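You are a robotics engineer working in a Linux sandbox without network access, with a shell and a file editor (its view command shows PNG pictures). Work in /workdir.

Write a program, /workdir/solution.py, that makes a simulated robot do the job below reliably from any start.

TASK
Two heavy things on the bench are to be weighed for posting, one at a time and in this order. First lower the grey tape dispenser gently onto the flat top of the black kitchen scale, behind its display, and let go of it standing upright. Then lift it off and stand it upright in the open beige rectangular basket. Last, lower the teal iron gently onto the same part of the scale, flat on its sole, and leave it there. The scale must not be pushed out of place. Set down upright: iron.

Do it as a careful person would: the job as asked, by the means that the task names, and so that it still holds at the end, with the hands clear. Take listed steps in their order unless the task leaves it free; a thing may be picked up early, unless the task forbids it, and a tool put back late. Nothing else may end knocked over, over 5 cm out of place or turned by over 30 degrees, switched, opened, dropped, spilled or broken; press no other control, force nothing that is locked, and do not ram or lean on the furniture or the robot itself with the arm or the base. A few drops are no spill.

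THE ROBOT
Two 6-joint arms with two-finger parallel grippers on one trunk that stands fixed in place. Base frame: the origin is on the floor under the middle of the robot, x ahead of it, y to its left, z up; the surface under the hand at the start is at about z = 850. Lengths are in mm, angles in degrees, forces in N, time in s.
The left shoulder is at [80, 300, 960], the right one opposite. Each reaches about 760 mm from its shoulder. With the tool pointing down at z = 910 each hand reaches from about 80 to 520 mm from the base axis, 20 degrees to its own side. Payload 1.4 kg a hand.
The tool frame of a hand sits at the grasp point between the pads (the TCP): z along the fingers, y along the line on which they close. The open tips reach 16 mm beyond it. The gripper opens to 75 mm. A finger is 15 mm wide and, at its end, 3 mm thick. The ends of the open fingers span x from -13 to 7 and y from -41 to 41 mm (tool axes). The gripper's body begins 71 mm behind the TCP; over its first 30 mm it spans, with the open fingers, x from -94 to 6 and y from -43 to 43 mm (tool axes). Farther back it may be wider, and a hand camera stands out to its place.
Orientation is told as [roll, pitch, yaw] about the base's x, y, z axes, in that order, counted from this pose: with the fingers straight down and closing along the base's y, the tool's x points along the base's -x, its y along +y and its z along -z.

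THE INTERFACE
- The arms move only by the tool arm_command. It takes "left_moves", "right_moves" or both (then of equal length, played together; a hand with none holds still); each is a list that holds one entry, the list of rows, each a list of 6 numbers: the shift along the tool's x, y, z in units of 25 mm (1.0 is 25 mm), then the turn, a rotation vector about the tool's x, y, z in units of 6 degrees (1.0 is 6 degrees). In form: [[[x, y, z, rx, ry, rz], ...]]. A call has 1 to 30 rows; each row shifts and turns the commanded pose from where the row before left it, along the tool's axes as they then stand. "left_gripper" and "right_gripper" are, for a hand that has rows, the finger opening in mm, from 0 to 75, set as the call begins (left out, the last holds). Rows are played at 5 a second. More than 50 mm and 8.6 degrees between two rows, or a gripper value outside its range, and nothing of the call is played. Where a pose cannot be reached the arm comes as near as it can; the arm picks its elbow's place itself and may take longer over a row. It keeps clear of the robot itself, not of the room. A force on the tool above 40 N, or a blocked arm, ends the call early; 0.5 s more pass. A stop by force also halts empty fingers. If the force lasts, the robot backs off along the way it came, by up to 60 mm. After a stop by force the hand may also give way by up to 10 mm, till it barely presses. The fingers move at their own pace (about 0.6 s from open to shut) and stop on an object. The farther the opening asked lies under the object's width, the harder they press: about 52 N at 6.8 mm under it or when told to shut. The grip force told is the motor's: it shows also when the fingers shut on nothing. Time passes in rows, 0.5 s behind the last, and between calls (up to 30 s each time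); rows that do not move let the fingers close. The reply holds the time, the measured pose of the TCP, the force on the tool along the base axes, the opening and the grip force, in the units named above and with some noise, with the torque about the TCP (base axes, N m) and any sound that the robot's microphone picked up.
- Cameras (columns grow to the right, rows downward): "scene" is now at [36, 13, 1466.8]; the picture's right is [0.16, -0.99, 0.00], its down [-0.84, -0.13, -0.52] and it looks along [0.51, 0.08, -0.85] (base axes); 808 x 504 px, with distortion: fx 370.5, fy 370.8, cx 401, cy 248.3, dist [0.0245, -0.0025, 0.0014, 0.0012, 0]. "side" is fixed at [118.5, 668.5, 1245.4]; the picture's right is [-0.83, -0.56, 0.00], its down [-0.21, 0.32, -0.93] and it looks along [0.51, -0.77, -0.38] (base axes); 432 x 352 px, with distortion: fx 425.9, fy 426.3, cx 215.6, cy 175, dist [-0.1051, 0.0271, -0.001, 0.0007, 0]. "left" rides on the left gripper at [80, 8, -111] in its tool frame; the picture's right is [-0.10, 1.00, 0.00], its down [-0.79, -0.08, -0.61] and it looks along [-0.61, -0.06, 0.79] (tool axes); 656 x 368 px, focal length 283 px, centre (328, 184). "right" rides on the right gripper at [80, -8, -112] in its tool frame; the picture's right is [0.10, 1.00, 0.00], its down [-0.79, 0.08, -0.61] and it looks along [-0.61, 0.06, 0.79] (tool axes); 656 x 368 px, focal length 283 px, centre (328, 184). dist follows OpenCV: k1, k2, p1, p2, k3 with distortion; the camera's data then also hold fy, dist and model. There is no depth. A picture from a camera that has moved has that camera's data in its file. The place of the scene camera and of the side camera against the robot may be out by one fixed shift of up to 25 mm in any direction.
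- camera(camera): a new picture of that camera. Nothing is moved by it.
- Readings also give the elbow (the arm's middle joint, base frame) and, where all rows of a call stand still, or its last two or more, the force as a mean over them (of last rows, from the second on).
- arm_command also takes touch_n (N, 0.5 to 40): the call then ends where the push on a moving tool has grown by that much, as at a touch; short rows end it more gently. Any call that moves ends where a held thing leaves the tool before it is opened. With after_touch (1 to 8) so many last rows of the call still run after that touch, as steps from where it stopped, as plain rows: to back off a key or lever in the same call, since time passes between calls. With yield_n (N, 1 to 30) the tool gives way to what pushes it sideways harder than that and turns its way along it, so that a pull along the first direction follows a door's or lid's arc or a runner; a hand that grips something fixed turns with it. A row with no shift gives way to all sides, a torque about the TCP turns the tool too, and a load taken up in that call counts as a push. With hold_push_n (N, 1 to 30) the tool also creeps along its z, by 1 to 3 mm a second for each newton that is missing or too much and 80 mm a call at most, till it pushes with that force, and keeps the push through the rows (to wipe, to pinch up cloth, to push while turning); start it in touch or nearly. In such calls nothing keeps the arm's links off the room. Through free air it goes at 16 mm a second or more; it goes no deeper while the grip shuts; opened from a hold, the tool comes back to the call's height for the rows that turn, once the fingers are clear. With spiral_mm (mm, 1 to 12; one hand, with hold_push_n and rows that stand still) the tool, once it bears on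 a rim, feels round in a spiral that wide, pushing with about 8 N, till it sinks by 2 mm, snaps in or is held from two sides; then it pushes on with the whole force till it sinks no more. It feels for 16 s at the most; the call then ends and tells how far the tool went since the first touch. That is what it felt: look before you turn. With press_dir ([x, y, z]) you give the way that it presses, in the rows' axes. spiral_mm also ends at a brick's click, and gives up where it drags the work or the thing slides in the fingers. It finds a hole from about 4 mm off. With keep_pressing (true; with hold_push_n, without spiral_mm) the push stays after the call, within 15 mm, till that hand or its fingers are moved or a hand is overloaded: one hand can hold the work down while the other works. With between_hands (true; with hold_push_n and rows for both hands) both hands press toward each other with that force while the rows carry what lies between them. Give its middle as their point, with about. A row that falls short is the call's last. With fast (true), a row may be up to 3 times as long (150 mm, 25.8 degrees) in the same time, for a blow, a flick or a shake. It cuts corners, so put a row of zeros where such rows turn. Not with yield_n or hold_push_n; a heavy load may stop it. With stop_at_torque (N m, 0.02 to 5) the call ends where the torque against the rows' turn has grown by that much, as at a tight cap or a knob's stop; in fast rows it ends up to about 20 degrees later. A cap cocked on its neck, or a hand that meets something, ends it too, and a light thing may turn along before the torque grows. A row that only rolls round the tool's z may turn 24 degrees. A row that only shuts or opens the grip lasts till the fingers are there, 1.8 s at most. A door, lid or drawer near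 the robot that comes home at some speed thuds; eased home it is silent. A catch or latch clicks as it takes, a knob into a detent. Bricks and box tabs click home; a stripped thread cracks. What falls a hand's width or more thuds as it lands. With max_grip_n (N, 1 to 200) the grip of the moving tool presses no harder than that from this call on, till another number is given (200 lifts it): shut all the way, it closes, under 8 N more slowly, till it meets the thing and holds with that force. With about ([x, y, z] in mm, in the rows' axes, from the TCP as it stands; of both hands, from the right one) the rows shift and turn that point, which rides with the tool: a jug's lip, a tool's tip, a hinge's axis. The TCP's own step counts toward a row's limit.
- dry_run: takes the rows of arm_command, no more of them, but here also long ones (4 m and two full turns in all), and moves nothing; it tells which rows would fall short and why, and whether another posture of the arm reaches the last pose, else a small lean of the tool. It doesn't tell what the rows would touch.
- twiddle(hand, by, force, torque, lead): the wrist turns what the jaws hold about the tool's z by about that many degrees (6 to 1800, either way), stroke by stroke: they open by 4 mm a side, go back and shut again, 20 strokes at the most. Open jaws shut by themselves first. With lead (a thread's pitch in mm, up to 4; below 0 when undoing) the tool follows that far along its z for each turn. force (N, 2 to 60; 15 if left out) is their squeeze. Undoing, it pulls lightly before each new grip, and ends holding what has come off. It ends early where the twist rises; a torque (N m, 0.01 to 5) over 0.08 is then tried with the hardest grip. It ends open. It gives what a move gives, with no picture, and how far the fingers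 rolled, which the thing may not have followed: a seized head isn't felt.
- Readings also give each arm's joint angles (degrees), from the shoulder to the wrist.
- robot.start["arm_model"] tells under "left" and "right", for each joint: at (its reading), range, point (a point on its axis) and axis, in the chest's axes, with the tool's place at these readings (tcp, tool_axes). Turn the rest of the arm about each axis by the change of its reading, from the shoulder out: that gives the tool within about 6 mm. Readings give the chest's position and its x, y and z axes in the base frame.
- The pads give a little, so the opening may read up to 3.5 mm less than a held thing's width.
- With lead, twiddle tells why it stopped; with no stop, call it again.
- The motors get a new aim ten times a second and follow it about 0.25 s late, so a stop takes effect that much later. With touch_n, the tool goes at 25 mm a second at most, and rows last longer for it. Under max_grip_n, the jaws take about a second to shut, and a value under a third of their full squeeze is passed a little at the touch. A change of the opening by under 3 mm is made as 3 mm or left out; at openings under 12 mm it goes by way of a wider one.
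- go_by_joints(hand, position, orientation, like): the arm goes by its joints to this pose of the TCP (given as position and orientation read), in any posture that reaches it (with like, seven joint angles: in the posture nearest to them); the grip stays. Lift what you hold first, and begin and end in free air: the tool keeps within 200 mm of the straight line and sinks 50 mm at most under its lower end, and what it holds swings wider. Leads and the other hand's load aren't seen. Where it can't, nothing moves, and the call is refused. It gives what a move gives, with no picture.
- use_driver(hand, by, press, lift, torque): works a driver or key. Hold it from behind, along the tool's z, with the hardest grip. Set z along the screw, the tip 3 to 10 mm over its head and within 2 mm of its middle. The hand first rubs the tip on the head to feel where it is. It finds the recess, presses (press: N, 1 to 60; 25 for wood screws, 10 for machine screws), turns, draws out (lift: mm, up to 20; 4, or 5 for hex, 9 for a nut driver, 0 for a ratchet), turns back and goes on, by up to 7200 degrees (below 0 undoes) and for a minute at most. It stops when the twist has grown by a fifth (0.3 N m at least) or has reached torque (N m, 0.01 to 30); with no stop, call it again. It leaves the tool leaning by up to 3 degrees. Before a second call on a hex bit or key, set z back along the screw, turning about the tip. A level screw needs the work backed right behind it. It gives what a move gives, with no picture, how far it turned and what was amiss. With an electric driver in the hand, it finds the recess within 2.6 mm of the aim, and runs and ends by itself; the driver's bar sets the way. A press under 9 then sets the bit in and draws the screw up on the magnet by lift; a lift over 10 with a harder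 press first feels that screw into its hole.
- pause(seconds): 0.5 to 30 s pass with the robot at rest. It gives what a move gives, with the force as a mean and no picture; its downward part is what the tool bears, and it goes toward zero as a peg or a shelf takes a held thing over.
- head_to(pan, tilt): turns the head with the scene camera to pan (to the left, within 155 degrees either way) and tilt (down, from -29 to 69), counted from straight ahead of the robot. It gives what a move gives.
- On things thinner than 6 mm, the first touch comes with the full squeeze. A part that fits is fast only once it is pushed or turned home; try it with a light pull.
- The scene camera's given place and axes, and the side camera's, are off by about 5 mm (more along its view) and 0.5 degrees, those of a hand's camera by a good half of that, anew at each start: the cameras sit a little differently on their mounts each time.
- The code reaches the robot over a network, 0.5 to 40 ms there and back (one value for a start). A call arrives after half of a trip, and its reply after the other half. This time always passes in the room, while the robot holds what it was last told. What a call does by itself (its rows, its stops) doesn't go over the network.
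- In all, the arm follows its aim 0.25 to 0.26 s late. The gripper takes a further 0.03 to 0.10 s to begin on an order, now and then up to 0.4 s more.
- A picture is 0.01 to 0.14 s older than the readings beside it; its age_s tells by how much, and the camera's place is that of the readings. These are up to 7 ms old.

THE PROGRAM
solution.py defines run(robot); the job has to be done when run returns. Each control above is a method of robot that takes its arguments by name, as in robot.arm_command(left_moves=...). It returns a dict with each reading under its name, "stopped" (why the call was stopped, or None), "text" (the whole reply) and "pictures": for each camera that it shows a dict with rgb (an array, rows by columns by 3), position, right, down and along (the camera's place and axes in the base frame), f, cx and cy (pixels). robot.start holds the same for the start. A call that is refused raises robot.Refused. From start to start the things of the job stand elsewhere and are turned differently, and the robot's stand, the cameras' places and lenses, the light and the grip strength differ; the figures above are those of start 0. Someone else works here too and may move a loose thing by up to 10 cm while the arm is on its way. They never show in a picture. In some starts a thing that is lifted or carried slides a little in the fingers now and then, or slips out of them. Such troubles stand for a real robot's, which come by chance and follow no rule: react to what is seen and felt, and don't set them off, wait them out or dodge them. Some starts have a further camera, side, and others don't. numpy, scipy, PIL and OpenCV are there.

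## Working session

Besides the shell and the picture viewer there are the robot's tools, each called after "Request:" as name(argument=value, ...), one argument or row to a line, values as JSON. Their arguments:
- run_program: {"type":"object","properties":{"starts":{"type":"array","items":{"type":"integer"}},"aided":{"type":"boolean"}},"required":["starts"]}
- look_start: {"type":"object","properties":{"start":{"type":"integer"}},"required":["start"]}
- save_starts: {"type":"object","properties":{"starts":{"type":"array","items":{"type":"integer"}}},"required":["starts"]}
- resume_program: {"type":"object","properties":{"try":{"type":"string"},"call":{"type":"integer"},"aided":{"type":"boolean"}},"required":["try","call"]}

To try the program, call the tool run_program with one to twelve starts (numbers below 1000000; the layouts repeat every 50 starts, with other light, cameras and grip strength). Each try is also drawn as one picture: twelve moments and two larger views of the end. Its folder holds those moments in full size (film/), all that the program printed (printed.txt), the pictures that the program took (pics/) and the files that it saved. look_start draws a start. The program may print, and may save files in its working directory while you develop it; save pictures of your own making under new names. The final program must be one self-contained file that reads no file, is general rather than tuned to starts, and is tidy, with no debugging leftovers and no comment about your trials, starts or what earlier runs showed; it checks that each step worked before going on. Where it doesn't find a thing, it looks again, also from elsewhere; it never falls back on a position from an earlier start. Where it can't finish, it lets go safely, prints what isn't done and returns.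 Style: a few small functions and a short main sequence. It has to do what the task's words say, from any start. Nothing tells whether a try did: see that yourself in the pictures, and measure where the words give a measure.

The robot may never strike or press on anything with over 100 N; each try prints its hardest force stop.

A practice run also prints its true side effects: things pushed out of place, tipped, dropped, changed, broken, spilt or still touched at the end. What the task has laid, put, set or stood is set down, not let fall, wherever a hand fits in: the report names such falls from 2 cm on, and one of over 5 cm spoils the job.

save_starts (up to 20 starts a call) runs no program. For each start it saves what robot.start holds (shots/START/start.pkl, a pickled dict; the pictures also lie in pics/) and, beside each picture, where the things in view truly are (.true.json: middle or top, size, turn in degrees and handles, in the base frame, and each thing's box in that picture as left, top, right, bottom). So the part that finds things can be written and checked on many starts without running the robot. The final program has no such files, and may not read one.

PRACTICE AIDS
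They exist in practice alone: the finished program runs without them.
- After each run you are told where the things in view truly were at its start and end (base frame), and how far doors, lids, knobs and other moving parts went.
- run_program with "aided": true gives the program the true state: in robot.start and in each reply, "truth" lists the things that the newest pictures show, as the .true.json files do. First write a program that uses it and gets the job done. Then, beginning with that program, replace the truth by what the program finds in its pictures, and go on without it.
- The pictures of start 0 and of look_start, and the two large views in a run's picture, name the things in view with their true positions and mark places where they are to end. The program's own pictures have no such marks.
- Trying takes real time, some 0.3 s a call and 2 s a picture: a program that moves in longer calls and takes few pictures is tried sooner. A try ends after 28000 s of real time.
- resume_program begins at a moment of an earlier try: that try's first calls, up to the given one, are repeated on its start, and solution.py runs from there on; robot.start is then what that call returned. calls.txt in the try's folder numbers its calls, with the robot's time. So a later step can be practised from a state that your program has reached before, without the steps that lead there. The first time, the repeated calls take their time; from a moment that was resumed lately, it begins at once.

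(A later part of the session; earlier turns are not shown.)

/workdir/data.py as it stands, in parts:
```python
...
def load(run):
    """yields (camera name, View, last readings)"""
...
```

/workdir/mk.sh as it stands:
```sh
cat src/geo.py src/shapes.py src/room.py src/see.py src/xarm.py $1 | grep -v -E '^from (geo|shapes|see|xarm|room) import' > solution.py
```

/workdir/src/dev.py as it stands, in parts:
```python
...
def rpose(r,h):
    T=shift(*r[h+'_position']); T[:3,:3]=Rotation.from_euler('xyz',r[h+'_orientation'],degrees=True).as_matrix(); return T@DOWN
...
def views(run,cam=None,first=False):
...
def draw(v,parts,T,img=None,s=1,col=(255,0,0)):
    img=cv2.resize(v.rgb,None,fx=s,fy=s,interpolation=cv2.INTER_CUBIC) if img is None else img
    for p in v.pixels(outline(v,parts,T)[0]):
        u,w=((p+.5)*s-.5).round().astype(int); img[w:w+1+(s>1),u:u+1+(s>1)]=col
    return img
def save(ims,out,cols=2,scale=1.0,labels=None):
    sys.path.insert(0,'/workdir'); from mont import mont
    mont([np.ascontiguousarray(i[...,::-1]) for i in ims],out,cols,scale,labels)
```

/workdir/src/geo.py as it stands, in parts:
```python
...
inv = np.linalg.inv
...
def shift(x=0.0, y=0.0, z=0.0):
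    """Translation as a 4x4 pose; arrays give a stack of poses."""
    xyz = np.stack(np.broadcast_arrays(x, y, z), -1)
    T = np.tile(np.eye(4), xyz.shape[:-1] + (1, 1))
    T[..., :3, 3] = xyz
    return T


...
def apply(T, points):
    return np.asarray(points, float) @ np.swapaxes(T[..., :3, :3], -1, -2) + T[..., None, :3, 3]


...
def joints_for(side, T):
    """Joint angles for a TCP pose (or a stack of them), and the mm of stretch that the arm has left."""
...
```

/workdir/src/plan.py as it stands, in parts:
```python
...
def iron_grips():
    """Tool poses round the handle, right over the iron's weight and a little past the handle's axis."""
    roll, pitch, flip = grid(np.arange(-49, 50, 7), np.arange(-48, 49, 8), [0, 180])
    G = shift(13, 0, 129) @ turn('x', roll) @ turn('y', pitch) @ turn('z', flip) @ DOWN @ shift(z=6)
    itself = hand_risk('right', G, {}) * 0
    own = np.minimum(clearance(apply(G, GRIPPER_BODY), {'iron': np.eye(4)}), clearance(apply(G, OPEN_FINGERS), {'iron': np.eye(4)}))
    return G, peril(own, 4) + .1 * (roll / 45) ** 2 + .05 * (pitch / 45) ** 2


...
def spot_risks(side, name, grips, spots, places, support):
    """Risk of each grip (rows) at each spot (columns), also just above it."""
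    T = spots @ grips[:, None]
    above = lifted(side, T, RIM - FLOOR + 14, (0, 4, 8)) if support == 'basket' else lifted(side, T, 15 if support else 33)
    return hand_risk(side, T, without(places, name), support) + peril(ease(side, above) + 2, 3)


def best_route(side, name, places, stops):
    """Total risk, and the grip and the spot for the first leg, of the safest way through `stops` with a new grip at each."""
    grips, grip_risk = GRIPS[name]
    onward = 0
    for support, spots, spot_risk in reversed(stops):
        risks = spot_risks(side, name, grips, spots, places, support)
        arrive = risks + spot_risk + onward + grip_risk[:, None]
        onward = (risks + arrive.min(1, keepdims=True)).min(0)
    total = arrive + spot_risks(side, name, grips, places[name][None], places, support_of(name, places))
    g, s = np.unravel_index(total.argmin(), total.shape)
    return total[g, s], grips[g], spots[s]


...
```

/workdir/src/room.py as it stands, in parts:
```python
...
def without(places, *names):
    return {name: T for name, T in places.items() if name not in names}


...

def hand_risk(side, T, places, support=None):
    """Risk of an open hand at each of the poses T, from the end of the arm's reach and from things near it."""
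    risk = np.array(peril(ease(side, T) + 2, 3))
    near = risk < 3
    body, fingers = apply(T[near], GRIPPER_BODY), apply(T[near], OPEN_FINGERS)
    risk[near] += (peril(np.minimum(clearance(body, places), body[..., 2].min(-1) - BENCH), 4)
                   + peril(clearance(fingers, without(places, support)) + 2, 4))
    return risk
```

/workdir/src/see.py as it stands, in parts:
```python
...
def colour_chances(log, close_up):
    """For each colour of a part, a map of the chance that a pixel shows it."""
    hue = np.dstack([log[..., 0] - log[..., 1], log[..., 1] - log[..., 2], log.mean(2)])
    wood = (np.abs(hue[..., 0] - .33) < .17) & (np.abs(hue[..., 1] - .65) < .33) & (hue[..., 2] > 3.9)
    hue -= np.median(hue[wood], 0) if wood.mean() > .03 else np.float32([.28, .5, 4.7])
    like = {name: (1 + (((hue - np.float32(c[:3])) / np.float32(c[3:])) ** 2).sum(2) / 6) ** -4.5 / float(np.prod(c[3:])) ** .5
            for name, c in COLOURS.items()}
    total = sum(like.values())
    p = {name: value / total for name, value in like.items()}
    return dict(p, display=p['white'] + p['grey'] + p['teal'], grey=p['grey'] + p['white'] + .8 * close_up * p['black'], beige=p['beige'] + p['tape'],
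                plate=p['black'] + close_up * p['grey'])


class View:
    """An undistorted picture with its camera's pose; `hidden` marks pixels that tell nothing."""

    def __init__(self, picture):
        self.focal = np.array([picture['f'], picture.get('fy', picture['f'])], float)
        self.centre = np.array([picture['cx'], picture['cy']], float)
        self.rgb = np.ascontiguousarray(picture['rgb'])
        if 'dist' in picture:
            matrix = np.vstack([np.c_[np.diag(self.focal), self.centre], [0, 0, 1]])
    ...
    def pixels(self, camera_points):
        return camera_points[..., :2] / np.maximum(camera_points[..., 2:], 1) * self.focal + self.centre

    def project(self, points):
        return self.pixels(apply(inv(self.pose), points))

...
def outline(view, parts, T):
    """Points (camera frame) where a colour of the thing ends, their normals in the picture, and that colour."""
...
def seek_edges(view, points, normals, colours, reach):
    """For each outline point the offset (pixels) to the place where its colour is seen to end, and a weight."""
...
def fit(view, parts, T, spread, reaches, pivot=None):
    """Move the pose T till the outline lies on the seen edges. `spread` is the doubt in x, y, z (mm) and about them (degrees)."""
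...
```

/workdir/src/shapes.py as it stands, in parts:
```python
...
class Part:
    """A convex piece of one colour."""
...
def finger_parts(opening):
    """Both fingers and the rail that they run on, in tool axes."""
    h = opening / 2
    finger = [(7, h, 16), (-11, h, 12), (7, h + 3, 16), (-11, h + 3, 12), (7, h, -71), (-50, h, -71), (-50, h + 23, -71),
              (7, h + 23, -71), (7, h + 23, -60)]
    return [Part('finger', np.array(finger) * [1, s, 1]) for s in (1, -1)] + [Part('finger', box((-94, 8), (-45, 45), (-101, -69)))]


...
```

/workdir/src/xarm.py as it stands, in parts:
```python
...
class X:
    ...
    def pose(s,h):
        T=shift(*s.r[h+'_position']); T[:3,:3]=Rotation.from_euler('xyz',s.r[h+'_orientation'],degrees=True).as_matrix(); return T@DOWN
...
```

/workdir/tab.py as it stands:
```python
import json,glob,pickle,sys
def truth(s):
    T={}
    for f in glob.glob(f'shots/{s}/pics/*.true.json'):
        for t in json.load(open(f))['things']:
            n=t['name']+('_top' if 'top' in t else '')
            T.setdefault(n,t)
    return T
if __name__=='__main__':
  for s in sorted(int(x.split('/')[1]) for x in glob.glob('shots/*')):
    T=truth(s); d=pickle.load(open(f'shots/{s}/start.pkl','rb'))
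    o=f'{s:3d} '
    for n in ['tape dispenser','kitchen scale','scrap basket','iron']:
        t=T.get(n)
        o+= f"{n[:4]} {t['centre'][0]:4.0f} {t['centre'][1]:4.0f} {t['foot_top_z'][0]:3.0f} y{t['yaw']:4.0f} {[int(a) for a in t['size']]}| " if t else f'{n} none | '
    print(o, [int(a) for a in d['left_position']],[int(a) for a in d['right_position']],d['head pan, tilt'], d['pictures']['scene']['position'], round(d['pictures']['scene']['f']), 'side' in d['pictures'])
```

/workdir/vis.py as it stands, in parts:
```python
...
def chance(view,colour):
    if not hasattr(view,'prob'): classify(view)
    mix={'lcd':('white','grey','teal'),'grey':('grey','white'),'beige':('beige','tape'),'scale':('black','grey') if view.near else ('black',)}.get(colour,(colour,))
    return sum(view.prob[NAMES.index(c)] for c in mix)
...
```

```bash
cd /workdir; python3 - <<'E'
s=open('src/plan.py').read()
old=s[s.index("    onward = 0\n"):s.index("    total = arrive")]
new='''    arrive = None
    for support, spots, spot_risk in reversed(stops):
        risks = spot_risks(side, name, grips, spots, places, support)
        onward = 0 if arrive is None else (risks + arrive.min(1, keepdims=True)).min(0)
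        arrive = risks + spot_risk + onward + grip_risk[:, None]
'''
s=s.replace(old,new).replace("    itself = hand_risk('right', G, {}) * 0\n","")
open('src/plan.py','w').write(s)
E
python3 p2.py
```

```text
 0 D 668 direct  0.11 turn  0.13  S(10,23,40R) B(16,27,47R) 0.09 wall 19 fing 7 body 13 ease 13 | iron 0.22 yaw 100 2.0s
 1 D 764 direct  0.65 turn  0.67  S(10,23,40R) B(36,63,66R) 0.63 wall 10 fing 1 body 15 ease 9 | iron 0.06 yaw -95 1.0s
 2 D 669 direct  0.61 turn  0.59  S(2,22,-10C) B(30,38,57R) 0.55 wall 4 fing -0 body 8 ease 63 | iron 0.13 yaw 70 1.1s
 3 D 641 direct  0.20 turn  0.14  S(2,22,-20C) B(16,27,47R) 0.09 wall 19 fing 7 body 13 ease 42 | iron 0.04 yaw -95 2.6s
 4 D 680 direct  0.37 turn  0.39  S(10,23,30R) B(30,38,57R) 0.35 wall 15 fing -2 body 7 ease 27 | iron 0.06 yaw 105 1.4s
 5 D 649 direct  0.38 turn  0.40  S(10,23,40R) B(30,38,57R) 0.36 wall 14 fing -3 body 7 ease 14 | iron 0.05 yaw 80 1.3s
 6 D 721 direct  0.55 turn  0.57  S(10,23,30R) B(34,43,60R) 0.53 wall 7 fing -2 body 8 ease 10 | iron 0.07 yaw 80 1.1s
 7 D 709 direct  0.45 turn  0.45  S(2,22,-10C) B(30,38,57R) 0.38 wall 11 fing -2 body 7 ease 11 | iron 0.05 yaw -75 1.2s
 8 D 674 direct  0.37 turn  0.39  S(10,23,30R) B(30,38,57R) 0.35 wall 14 fing -2 body 7 ease 28 | iron 0.04 yaw -95 1.4s
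 9 D 693 direct  0.17 turn  0.19  S(10,23,40R) B(22,32,53R) 0.15 wall 19 fing 1 body 11 ease 19 | iron 0.04 yaw -55 1.8s
10 D 663 direct  0.12 turn  0.14  S(16,27,47R) B(16,27,47R) 0.09 wall 19 fing 13 body 13 ease 14 | iron 0.05 yaw -95 1.9s
11 D 634 direct  0.25 turn  0.21  S(2,22,-10C) B(16,27,47R) 0.08 wall 19 fing 1 body 13 ease 50 | iron 0.05 yaw 105 2.5s
12 D 731 direct 296.89 turn  0.48 T(2,22,10C) S(10,23,40R) B(30,38,57R) 0.42 wall 10 fing -2 body 7 ease 8 | iron 0.11 yaw 95 1.3s
13 D 678 direct  0.13 turn  0.16  S(10,23,40R) B(16,27,47R) 0.11 wall 15 fing 1 body 13 ease 10 | iron 0.16 yaw -95 1.7s
14 D 677 direct  0.14 turn  0.16  S(10,23,40R) B(16,27,47R) 0.12 wall 15 fing 1 body 13 ease 9 | iron 0.06 yaw -70 1.9s
15 D 705 direct  4.50 turn  0.60 T(2,22,-0C) S(10,23,40R) B(30,38,57R) 0.55 wall 4 fing -0 body 8 ease 27 | iron 0.03 yaw 65 1.1s
16 D 778 direct  5.43 turn  5.45  S(10,23,40R) B(36,63,66R) 5.41 wall 4 fing 2 body 15 ease -6 | iron 0.12 yaw 80 0.9s
17 D 718 direct  0.59 turn  0.61  S(10,23,40R) B(30,38,57R) 0.56 wall 4 fing -0 body 8 ease 12 | iron 0.05 yaw 65 0.9s
18 D 726 direct  0.41 turn  0.43  S(10,23,40R) B(30,38,57R) 0.39 wall 11 fing -3 body 7 ease 10 | iron 0.03 yaw -95 1.2s
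19 D 669 direct  0.11 turn  0.13  S(10,23,40R) B(16,27,47R) 0.09 wall 19 fing 13 body 13 ease 13 | iron 0.08 yaw 90 1.9s
```

```bash
cd /workdir; python3 - <<'E'
s=open('src/plan.py').read()
s=s.replace("return hand_risk(side, T, without(places, name), support) +","return hand_risk(side, T, without(places, name), support == 'scale') +")
open('src/plan.py','w').write(s)
s=open('src/room.py').read()
s=s.replace("def hand_risk(side, T, places, support=None):","def hand_risk(side, T, places, on_scale=False):").replace("without(places, support)) + 2, 4))","without(places, 'scale') if on_scale else places) + 2, 4))")
open('src/room.py','w').write(s)
E
python3 p2.py
```

```text
 0 D 668 direct  0.13 turn  0.15  S(10,23,40R) B(16,27,47R) 0.11 wall 16 fing 18 body 13 ease 11 | iron 0.22 yaw 100 2.1s
 1 D 764 direct  0.97 turn  0.99  S(10,23,40R) B(36,63,66R) 0.95 wall 8 fing 3 body 15 ease 7 | iron 0.06 yaw -95 1.0s
 2 D 669 direct  0.79 turn  0.77  S(2,22,-10C) B(16,27,47R) 0.73 wall 4 fing 6 body 6 ease 15 | iron 0.13 yaw 70 1.1s
 3 D 641 direct  0.20 turn  0.14  S(2,22,-20C) B(16,27,47R) 0.10 wall 19 fing 19 body 13 ease 42 | iron 0.04 yaw -95 3.0s
 4 D 680 direct  0.67 turn  0.69  S(10,23,30R) B(36,63,66R) 0.65 wall 14 fing 7 body 15 ease 58 | iron 0.06 yaw 105 1.5s
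 5 D 649 direct  0.67 turn  0.52 T(10,23,-0R) S(2,22,40C) B(8,25,47C) 0.47 wall 4 fing 18 body 9 ease 9 | iron 0.05 yaw 80 1.5s
 6 D 721 direct  0.85 turn  0.87  S(10,23,30R) B(36,63,66R) 0.83 wall 11 fing 3 body 15 ease 14 | iron 0.07 yaw 80 1.0s
 7 D 709 direct  0.73 turn  0.73  S(2,22,-10C) B(36,63,66R) 0.66 wall 14 fing 7 body 15 ease 13 | iron 0.05 yaw -75 1.2s
 8 D 674 direct  0.62 turn  0.64  S(10,23,30R) B(36,63,66R) 0.60 wall 16 fing 11 body 15 ease 11 | iron 0.04 yaw -95 1.4s
 9 D 693 direct  0.21 turn  0.23  S(10,23,40R) B(22,32,53R) 0.19 wall 19 fing 11 body 11 ease 19 | iron 0.04 yaw -55 2.0s
10 D 663 direct  0.13 turn  0.15  S(16,27,47R) B(16,27,47R) 0.10 wall 19 fing 19 body 13 ease 12 | iron 0.05 yaw -95 2.5s
11 D 634 direct  0.26 turn  0.21  S(2,22,-10C) B(16,27,47R) 0.08 wall 19 fing 19 body 13 ease 46 | iron 0.05 yaw 105 3.2s
12 D 731 direct 296.89 turn  0.67 T(2,22,10C) S(10,23,40R) B(36,63,66R) 0.62 wall 15 fing 9 body 15 ease 13 | iron 0.11 yaw 95 1.5s
13 D 678 direct  0.14 turn  0.17  S(10,23,40R) B(16,27,47R) 0.12 wall 15 fing 17 body 13 ease 10 | iron 0.16 yaw -95 2.0s
14 D 677 direct  0.17 turn  0.20  S(10,23,40R) B(22,32,53R) 0.15 wall 15 fing 15 body 13 ease 22 | iron 0.06 yaw -70 2.2s
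15 D 705 direct  4.84 turn  0.94 T(2,22,-0C) S(10,23,40R) B(36,63,66R) 0.90 wall 4 fing 8 body 15 ease 58 | iron 0.03 yaw 65 1.2s
16 D 778 direct  5.43 turn  5.45  S(10,23,40R) B(36,63,66R) 5.41 wall 4 fing 2 body 15 ease -6 | iron 0.12 yaw 80 0.9s
17 D 718 direct  0.92 turn  0.94  S(10,23,40R) B(36,63,66R) 0.90 wall 4 fing 8 body 15 ease 41 | iron 0.05 yaw 65 0.9s
18 D 726 direct  0.62 turn  0.64  S(10,23,40R) B(36,63,66R) 0.60 wall 16 fing 11 body 15 ease 11 | iron 0.03 yaw -95 1.3s
19 D 669 direct  0.12 turn  0.14  S(10,23,40R) B(16,27,47R) 0.10 wall 19 fing 19 body 13 ease 12 | iron 0.08 yaw 90 2.2s
```

```bash
cd /workdir; cat > a4.py <<'E'
import sys; sys.path.insert(0,'src')
from dev import *
np.set_printoptions(precision=2)
for run in sorted(glob.glob('runs/01[56]*')):
    log=pickle.load(open(run+'/log.pkl','rb'))
    for h in('left','right'):
        R=[r for r in log if 't' in r][10:]; E=[];D=[]
        for a,b in zip(R,R[1:]):
            qa,qb=joints_for(h,a['aim'][h])[0],joints_for(h,b['aim'][h])[0]
            if np.abs(qa-qb).max()<3: continue
            E.append(joints_for(h,rpose(b,h))[0]-qb); D.append(qb-qa)
        E=np.array(E);D=np.array(D); o=[]
        for j in range(6):
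            k=np.abs(D[:,j])>4; s=np.sign(D[k,j]); c=np.linalg.lstsq(np.c_[s,np.ones(len(s))],E[k,j],rcond=None)[0]
            o.append(f"{c[0]:5.2f}{c[1]:+.2f}±{np.std(E[k,j]-c[0]*s-c[1]):.2f}")
        print(run[5:],h[0],*o)
E
python3 a4.py
```

```text
015_start3 l -0.23+0.01±0.13 -0.53-0.13±0.43 -0.44+0.06±0.39 -0.55-0.02±0.34 -0.51+0.04±0.17 -0.36-0.01±0.22
015_start3 r -0.23-0.04±0.18 -0.43-0.14±0.20 -0.61+0.10±0.23 -0.39-0.04±0.20 -0.50+0.04±0.19 -0.33+0.08±0.16
016_start16 l -0.21-0.05±0.11 -0.55-0.10±0.46 -0.51+0.22±0.79 -0.47-0.16±0.50 -0.47-0.01±0.15 -0.42+0.04±0.19
016_start16 r -0.16-0.05±0.11 -0.58+0.07±0.23 -0.42+0.11±0.41 -0.22-0.16±0.34 -0.50+0.07±0.20 -0.31-0.03±0.22
016_start55 l -0.25+0.03±0.11 -0.50-0.12±0.39 -0.45+0.36±0.43 -0.27-0.35±0.42 -0.46-0.02±0.16 -0.53+0.08±0.31
016_start55 r -0.10+0.03±0.21 -0.41-0.31±0.38 -0.41+0.46±0.32 -0.55+0.02±0.36 -0.39+0.01±0.22 -0.29+0.01±0.32
016_start62 l -0.19+0.02±0.10 -0.67-0.12±0.41 -0.49+0.40±0.72 -0.56-0.00±0.48 -0.39-0.04±0.13 -0.31-0.02±0.15
016_start62 r -0.18-0.07±0.09 -0.58-0.20±0.35 -0.64+0.30±0.28 -0.51-0.14±0.35 -0.50+0.03±0.15 -0.21-0.15±0.19
016_start68 l -0.23-0.05±0.11 -0.49-0.09±0.47 -0.15+0.11±0.47 -0.32+0.04±0.35 -0.38+0.05±0.22 -0.40-0.19±0.18
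016_start68 r -0.23-0.02±0.16 -0.46-0.08±0.18 -0.55+0.08±0.23 -0.57+0.06±0.21 -0.55-0.03±0.20 -0.35+0.00±0.16
```

```bash
cd /workdir; cat > a5.py <<'E'
import sys; sys.path.insert(0,'src')
from dev import *
for run in sorted(glob.glob('runs/01[56]*')):
    V=views(run,['left','right'])
    for h in('left','right'):
        W=[v for v in V if v.name==h]; im=np.percentile([v.rgb.mean(2) for v in W],80,axis=0)
        m=im<(np.median(im[100:130])+np.median(im[330:,250:400]))/2; m[:100]=0; o=[]
        for sl in (slice(150,328),slice(328,500)):
            r,c=np.nonzero(m[:,sl]); top=r.min(); o+=[c[r<=top+1].mean()+sl.start,top]
        v=W[0]; tips=v.project(apply(v.tool,[[7,-39,16],[7,39,16]])).ravel()
        d=np.array(o)-tips
        print(run[5:],h[0],np.array(o),'model',tips,'| lateral mm',round((d[0]+d[2])/2*.51,1),'down mm',round((d[1]+d[3])/2*.51,1),'range mm',round(-(d[2]-d[0])/(tips[2]-tips[0])*145,1))
E
python3 a5.py
```

```text
015_start3 l [252.4 159.  402.7 147. ] model [251.2 152.3 401.3 139.2] | lateral mm 0.6 down mm 3.7 range mm -0.2
015_start3 r [258.9 145.  405.5 158. ] model [254.  138.4 404.8 151.3] | lateral mm 1.4 down mm 3.4 range mm 4.1
016_start16 l [252.3 160.  404.7 148. ] model [254.7 151.6 405.5 138.7] | lateral mm -0.8 down mm 4.5 range mm -1.5
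016_start16 r [250.1 139.  402.3 153. ] model [252.2 138.7 404.3 151.8] | lateral mm -1.0 down mm 0.4 range mm -0.0
016_start55 l [256.5 162.  405.1 149. ] model [251.1 151.7 402.2 138.6] | lateral mm 2.1 down mm 5.3 range mm 2.4
016_start55 r [250.5 139.  398.1 150. ] model [253.1 137.9 403.3 150.5] | lateral mm -2.0 down mm 0.2 range mm 2.5
016_start62 l [243.3 150.  402.5 136. ] model [253.8 152.  405.1 138.9] | lateral mm -3.4 down mm -1.2 range mm -7.5
016_start62 r [249.9 145.  401.  158. ] model [250.8 138.1 401.6 151.1] | lateral mm -0.4 down mm 3.5 range mm -0.4
016_start68 l [251.9 154.  406.7 141. ] model [253.4 152.4 403.8 139.6] | lateral mm 0.3 down mm 0.7 range mm -4.3
016_start68 r [250.2 143.  400.2 156. ] model [253.1 138.2 404.9 151.4] | lateral mm -1.9 down mm 2.4 range mm 1.8
```

```bash
cd /workdir; cat > a6.py <<'E'
import sys; sys.path.insert(0,'src')
from dev import *
ims=[]
for run,k in (('runs/016_start16',3),('runs/016_start68',25)):
    v=views(run,['left','right'])[k]; v.hidden[:]=0
    im=cv2.resize((255*(v.rgb/255.)**.55).astype(np.uint8),None,fx=2,fy=2,interpolation=cv2.INTER_CUBIC)
    ims.append(draw(v,finger_parts(75)[:2],v.tool,im,2)[240:700,160:1160])
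save(ims,'tmp/f.png',1)
E
python3 a6.py
```

```text
(no output)
```

View /workdir/tmp/f.png

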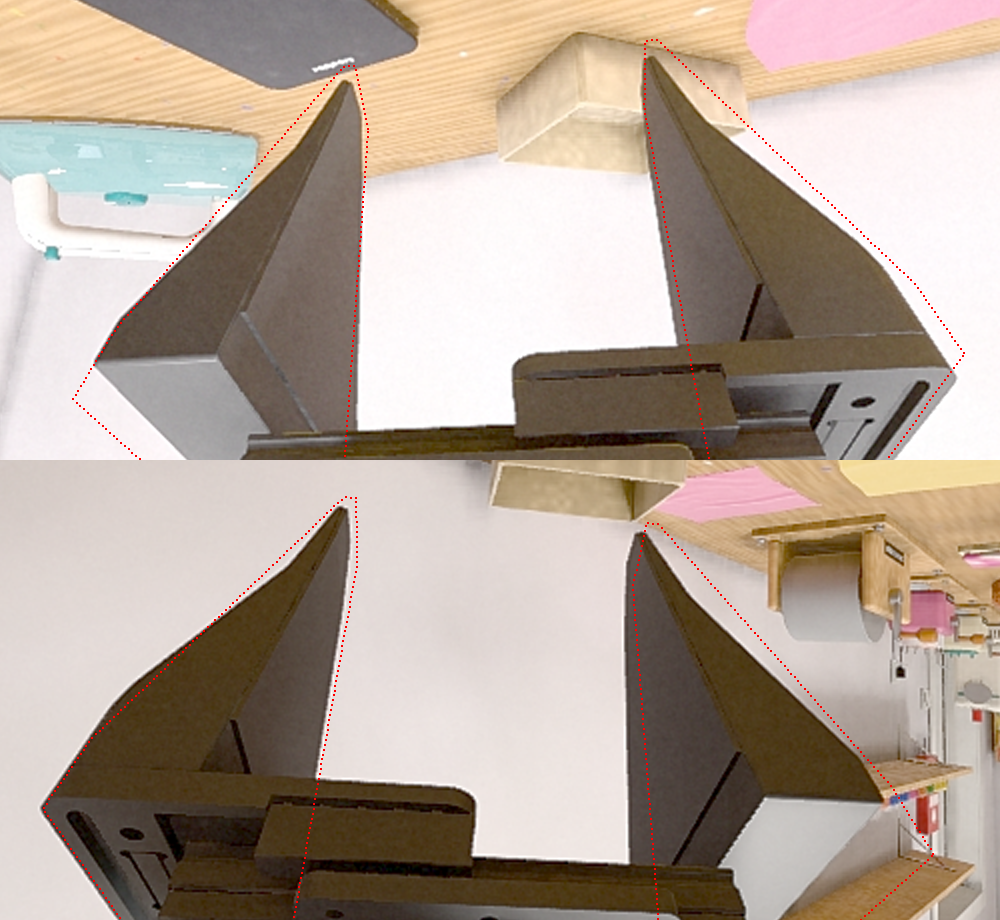

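```bash
cd /workdir; cat > a7.py <<'E'
import sys; sys.path.insert(0,'src')
from dev import *
from scipy.optimize import least_squares
V=[]
for f in sorted(glob.glob('shots/*/start.pkl')):
    d=pickle.load(open(f,'rb'))
    for h in('left','right'):
        v=View(d['pictures'][h]); v.tool=rpose(d,h); v.w=d[h+'_width']; V.append(v)
for run in sorted(glob.glob('runs/016*')):
    W=views(run,['left','right']); 
    for v in (W[0],W[-4]): v.w=75; V.append(v)
for v in V: v.hidden[:]=0; v.hidden[205:]=1; v.chance['finger']=v.chance['black']; v.T=v.tool
def model(p,w):
    h=w/2+p[5]; f=[(p[0],h,16),(p[0],h+p[1],16),(p[2],h,15),(7,h+p[3],-14),(p[4],h,-14),(7,h,-14)]
    f+= [(7,h+p[3]*1.8,-44),(p[4]-12,h,-44),(7,h,-44)][1:]
    return [Part('finger',np.array(f)*[1,s,1]) for s in(1,-1)]
p=np.array([5,2,-5,7,-22,0.])
for it in range(7):
    rows=[];rhs=[];D=[];M=[]
    for v in V:
        parts=model(p,v.w); v.T,m=fit(v,parts,v.tool,(3.5,3.5,3.5,.3,.3,.3),(8,6,4,3,2,1.5,1.5),v.pose[:3,3]); M.append(m)
        if m<.4: continue
        D.append((inv(v.tool)@v.T)[:3,3])
        pts,nor,col=outline(v,parts,v.T); off,w=seek_edges(v,pts,nor,col,1.5); tgt=v.pixels(pts)+off[:,None]*nor
        v.tgt=tgt[w>.4]
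    D=np.array(D); good=[v for v,m in zip(V,M) if m>=.4]
    def res(x):
        out=[]
        for v in good:
            T=v.T@shift(*(-D.mean(0)*.7))
            hulls=[cv2.convexHull(v.project(apply(T,q.points)).astype(np.float32)) for q in model(x,v.w)]
            out+=[max(cv2.pointPolygonTest(hl,(float(a),float(b)),True) for hl in hulls) for a,b in v.tgt[::3]]
        return np.array(out)
    s=least_squares(res,p,diff_step=None,x_scale=1,loss='soft_l1',method='trf',jac=lambda x:np.array([(res(x+.1*e)-res(x-.1*e))/.2 for e in np.eye(6)]).T,max_nfev=4); p=s.x
    print(it,p,len(good),'m',np.median(M).round(2),'mean',D.mean(0),'sd',D.std(0),'rms',np.abs(s.fun).mean().round(2))
print(np.round(M,2)); print(D[-8:])
E
python3 a7.py
```

```text
0 [  6.8   0.5 -10.8   6.1 -32.7   0.5] 1 m 0.02 mean [-0.5 -0.8  2.8] sd [0. 0. 0.] rms 0.95
1 [  5.5   0.9 -10.5   7.2 -32.6   0.4] 1 m 0.01 mean [-0.  -0.7  0.8] sd [0. 0. 0.] rms 1.04
2 [  5.5   0.9 -10.5   7.2 -32.6   0.4] 0 m 0.02 mean nan sd nan rms nan
3 [  5.5   0.9 -10.5   7.2 -32.6   0.4] 0 m 0.02 mean nan sd nan rms nan
4 [  5.5   0.9 -10.5   7.2 -32.6   0.4] 0 m 0.02 mean nan sd nan rms nan
5 [  5.5   0.9 -10.5   7.2 -32.6   0.4] 0 m 0.02 mean nan sd nan rms nan
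6 [  5.5   0.9 -10.5   7.2 -32.6   0.4] 0 m 0.02 mean nan sd nan rms nan
[0.1 0.  0.1 0.  0.  0.1 0.  0.1 0.  0.1 0.  0.  0.  0.  0.  0.  0.  0.  0.  0.  0.  0.1 0.  0.1 0.  0.  0.  0.  0.  0.  0.  0.  0.  0.  0.  0.  0.  0.  0.  0.1 0.  0.2 0.  0.4 0.1 0.2 0.1 0.4]
[]/workdir/a7.py:35: RuntimeWarning: Mean of empty slice.
  print(it,p,len(good),'m',np.median(M).round(2),'mean',D.mean(0),'sd',D.std(0),'rms',np.abs(s.fun).mean().round(2))
numpy/_core/_methods.py:144: RuntimeWarning: invalid value encountered in scalar divide
  ret = ret.dtype.type(ret / rcount)
numpy/_core/_methods.py:222: RuntimeWarning: Degrees of freedom <= 0 for slice
  ret = _var(a, axis=axis, dtype=dtype, out=out, ddof=ddof,
numpy/_core/_methods.py:180: RuntimeWarning: invalid value encountered in divide
  arrmean = um.true_divide(arrmean, div, out=arrmean,
numpy/_core/_methods.py:214: RuntimeWarning: invalid value encountered in scalar divide
  ret = ret.dtype.type(ret / rcount)
```

```bash
cd /workdir; python3 - <<'E'
s=open('src/see.py').read()
old=s[s.index("    return dict(p, display="):s.index("class View:")]
new='''    return dict(p, display=p['white'] + p['grey'] + p['teal'], grey=p['grey'] + p['white'] + .8 * close_up * p['black'],
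                beige=p['beige'] + p['tape'], plate=p['black'] + close_up * p['grey'], finger=1 / (1 + np.exp(5 * (hue[..., 2] + .75))))


'''
open('src/see.py','w').write(s.replace(old,new))
E
sed -i "s/ v.chance\['finger'\]=v.chance\['black'\];//; s/p=np.array(\[5,2,-5,7,-22,0.\])/p=np.array([5.5,1,-10,7,-30,0.3])/" a7.py; python3 a7.py 2>&1 | cut -c1-260
```

```text
0 [  4.8   2.5  -7.1   6.6 -31.2   0.1] 41 m 0.52 mean [-0.2  0.1 -0.1] sd [2.  1.4 2.1] rms 0.39
1 [  4.9   2.6  -6.7   6.6 -30.8   0.1] 43 m 0.57 mean [ 0.1  0.2 -0.1] sd [2.3 1.4 2.5] rms 0.34
2 [  5.    2.6  -6.7   6.6 -30.7   0.1] 43 m 0.57 mean [-0.   0.2  0. ] sd [2.3 1.4 2.5] rms 0.34
3 [  4.9   2.7  -6.5   6.5 -30.8   0.1] 43 m 0.58 mean [-0.1  0.2  0. ] sd [2.3 1.4 2.5] rms 0.33
4 [  4.9   2.7  -6.6   6.5 -30.7   0.1] 43 m 0.58 mean [-0.1  0.2  0.1] sd [2.3 1.4 2.5] rms 0.33
5 [  4.9   2.6  -6.6   6.6 -30.8   0.1] 43 m 0.58 mean [-0.1  0.2  0.1] sd [2.3 1.4 2.5] rms 0.34
6 [  4.9   2.7  -6.6   6.6 -30.8   0.1] 43 m 0.58 mean [-0.1  0.2  0.1] sd [2.3 1.4 2.5] rms 0.34
[0.5 0.4 0.5 0.3 0.6 0.3 0.6 0.5 0.7 0.4 0.5 0.3 0.6 0.4 0.6 0.5 0.7 0.5 0.7 0.5 0.6 0.4 0.6 0.5 0.5 0.5 0.7 0.5 0.6 0.5 0.7 0.6 0.7 0.6 0.6 0.6 0.7 0.5 0.6 0.5 0.7 0.6 0.4 0.6 0.6 0.6 0.7 0.7]
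[[-1.3 -1.3 -2.6]
 [ 0.6 -1.4  1.1]
 [-3.9  1.5 -0.2]
 [-0.5 -0.7  1.7]
 [ 6.  -2.9 -4.3]
 [-1.7  0.1 -0.7]
 [ 2.6  0.2 -2.2]
 [-1.5 -0.9  1. ]]
```

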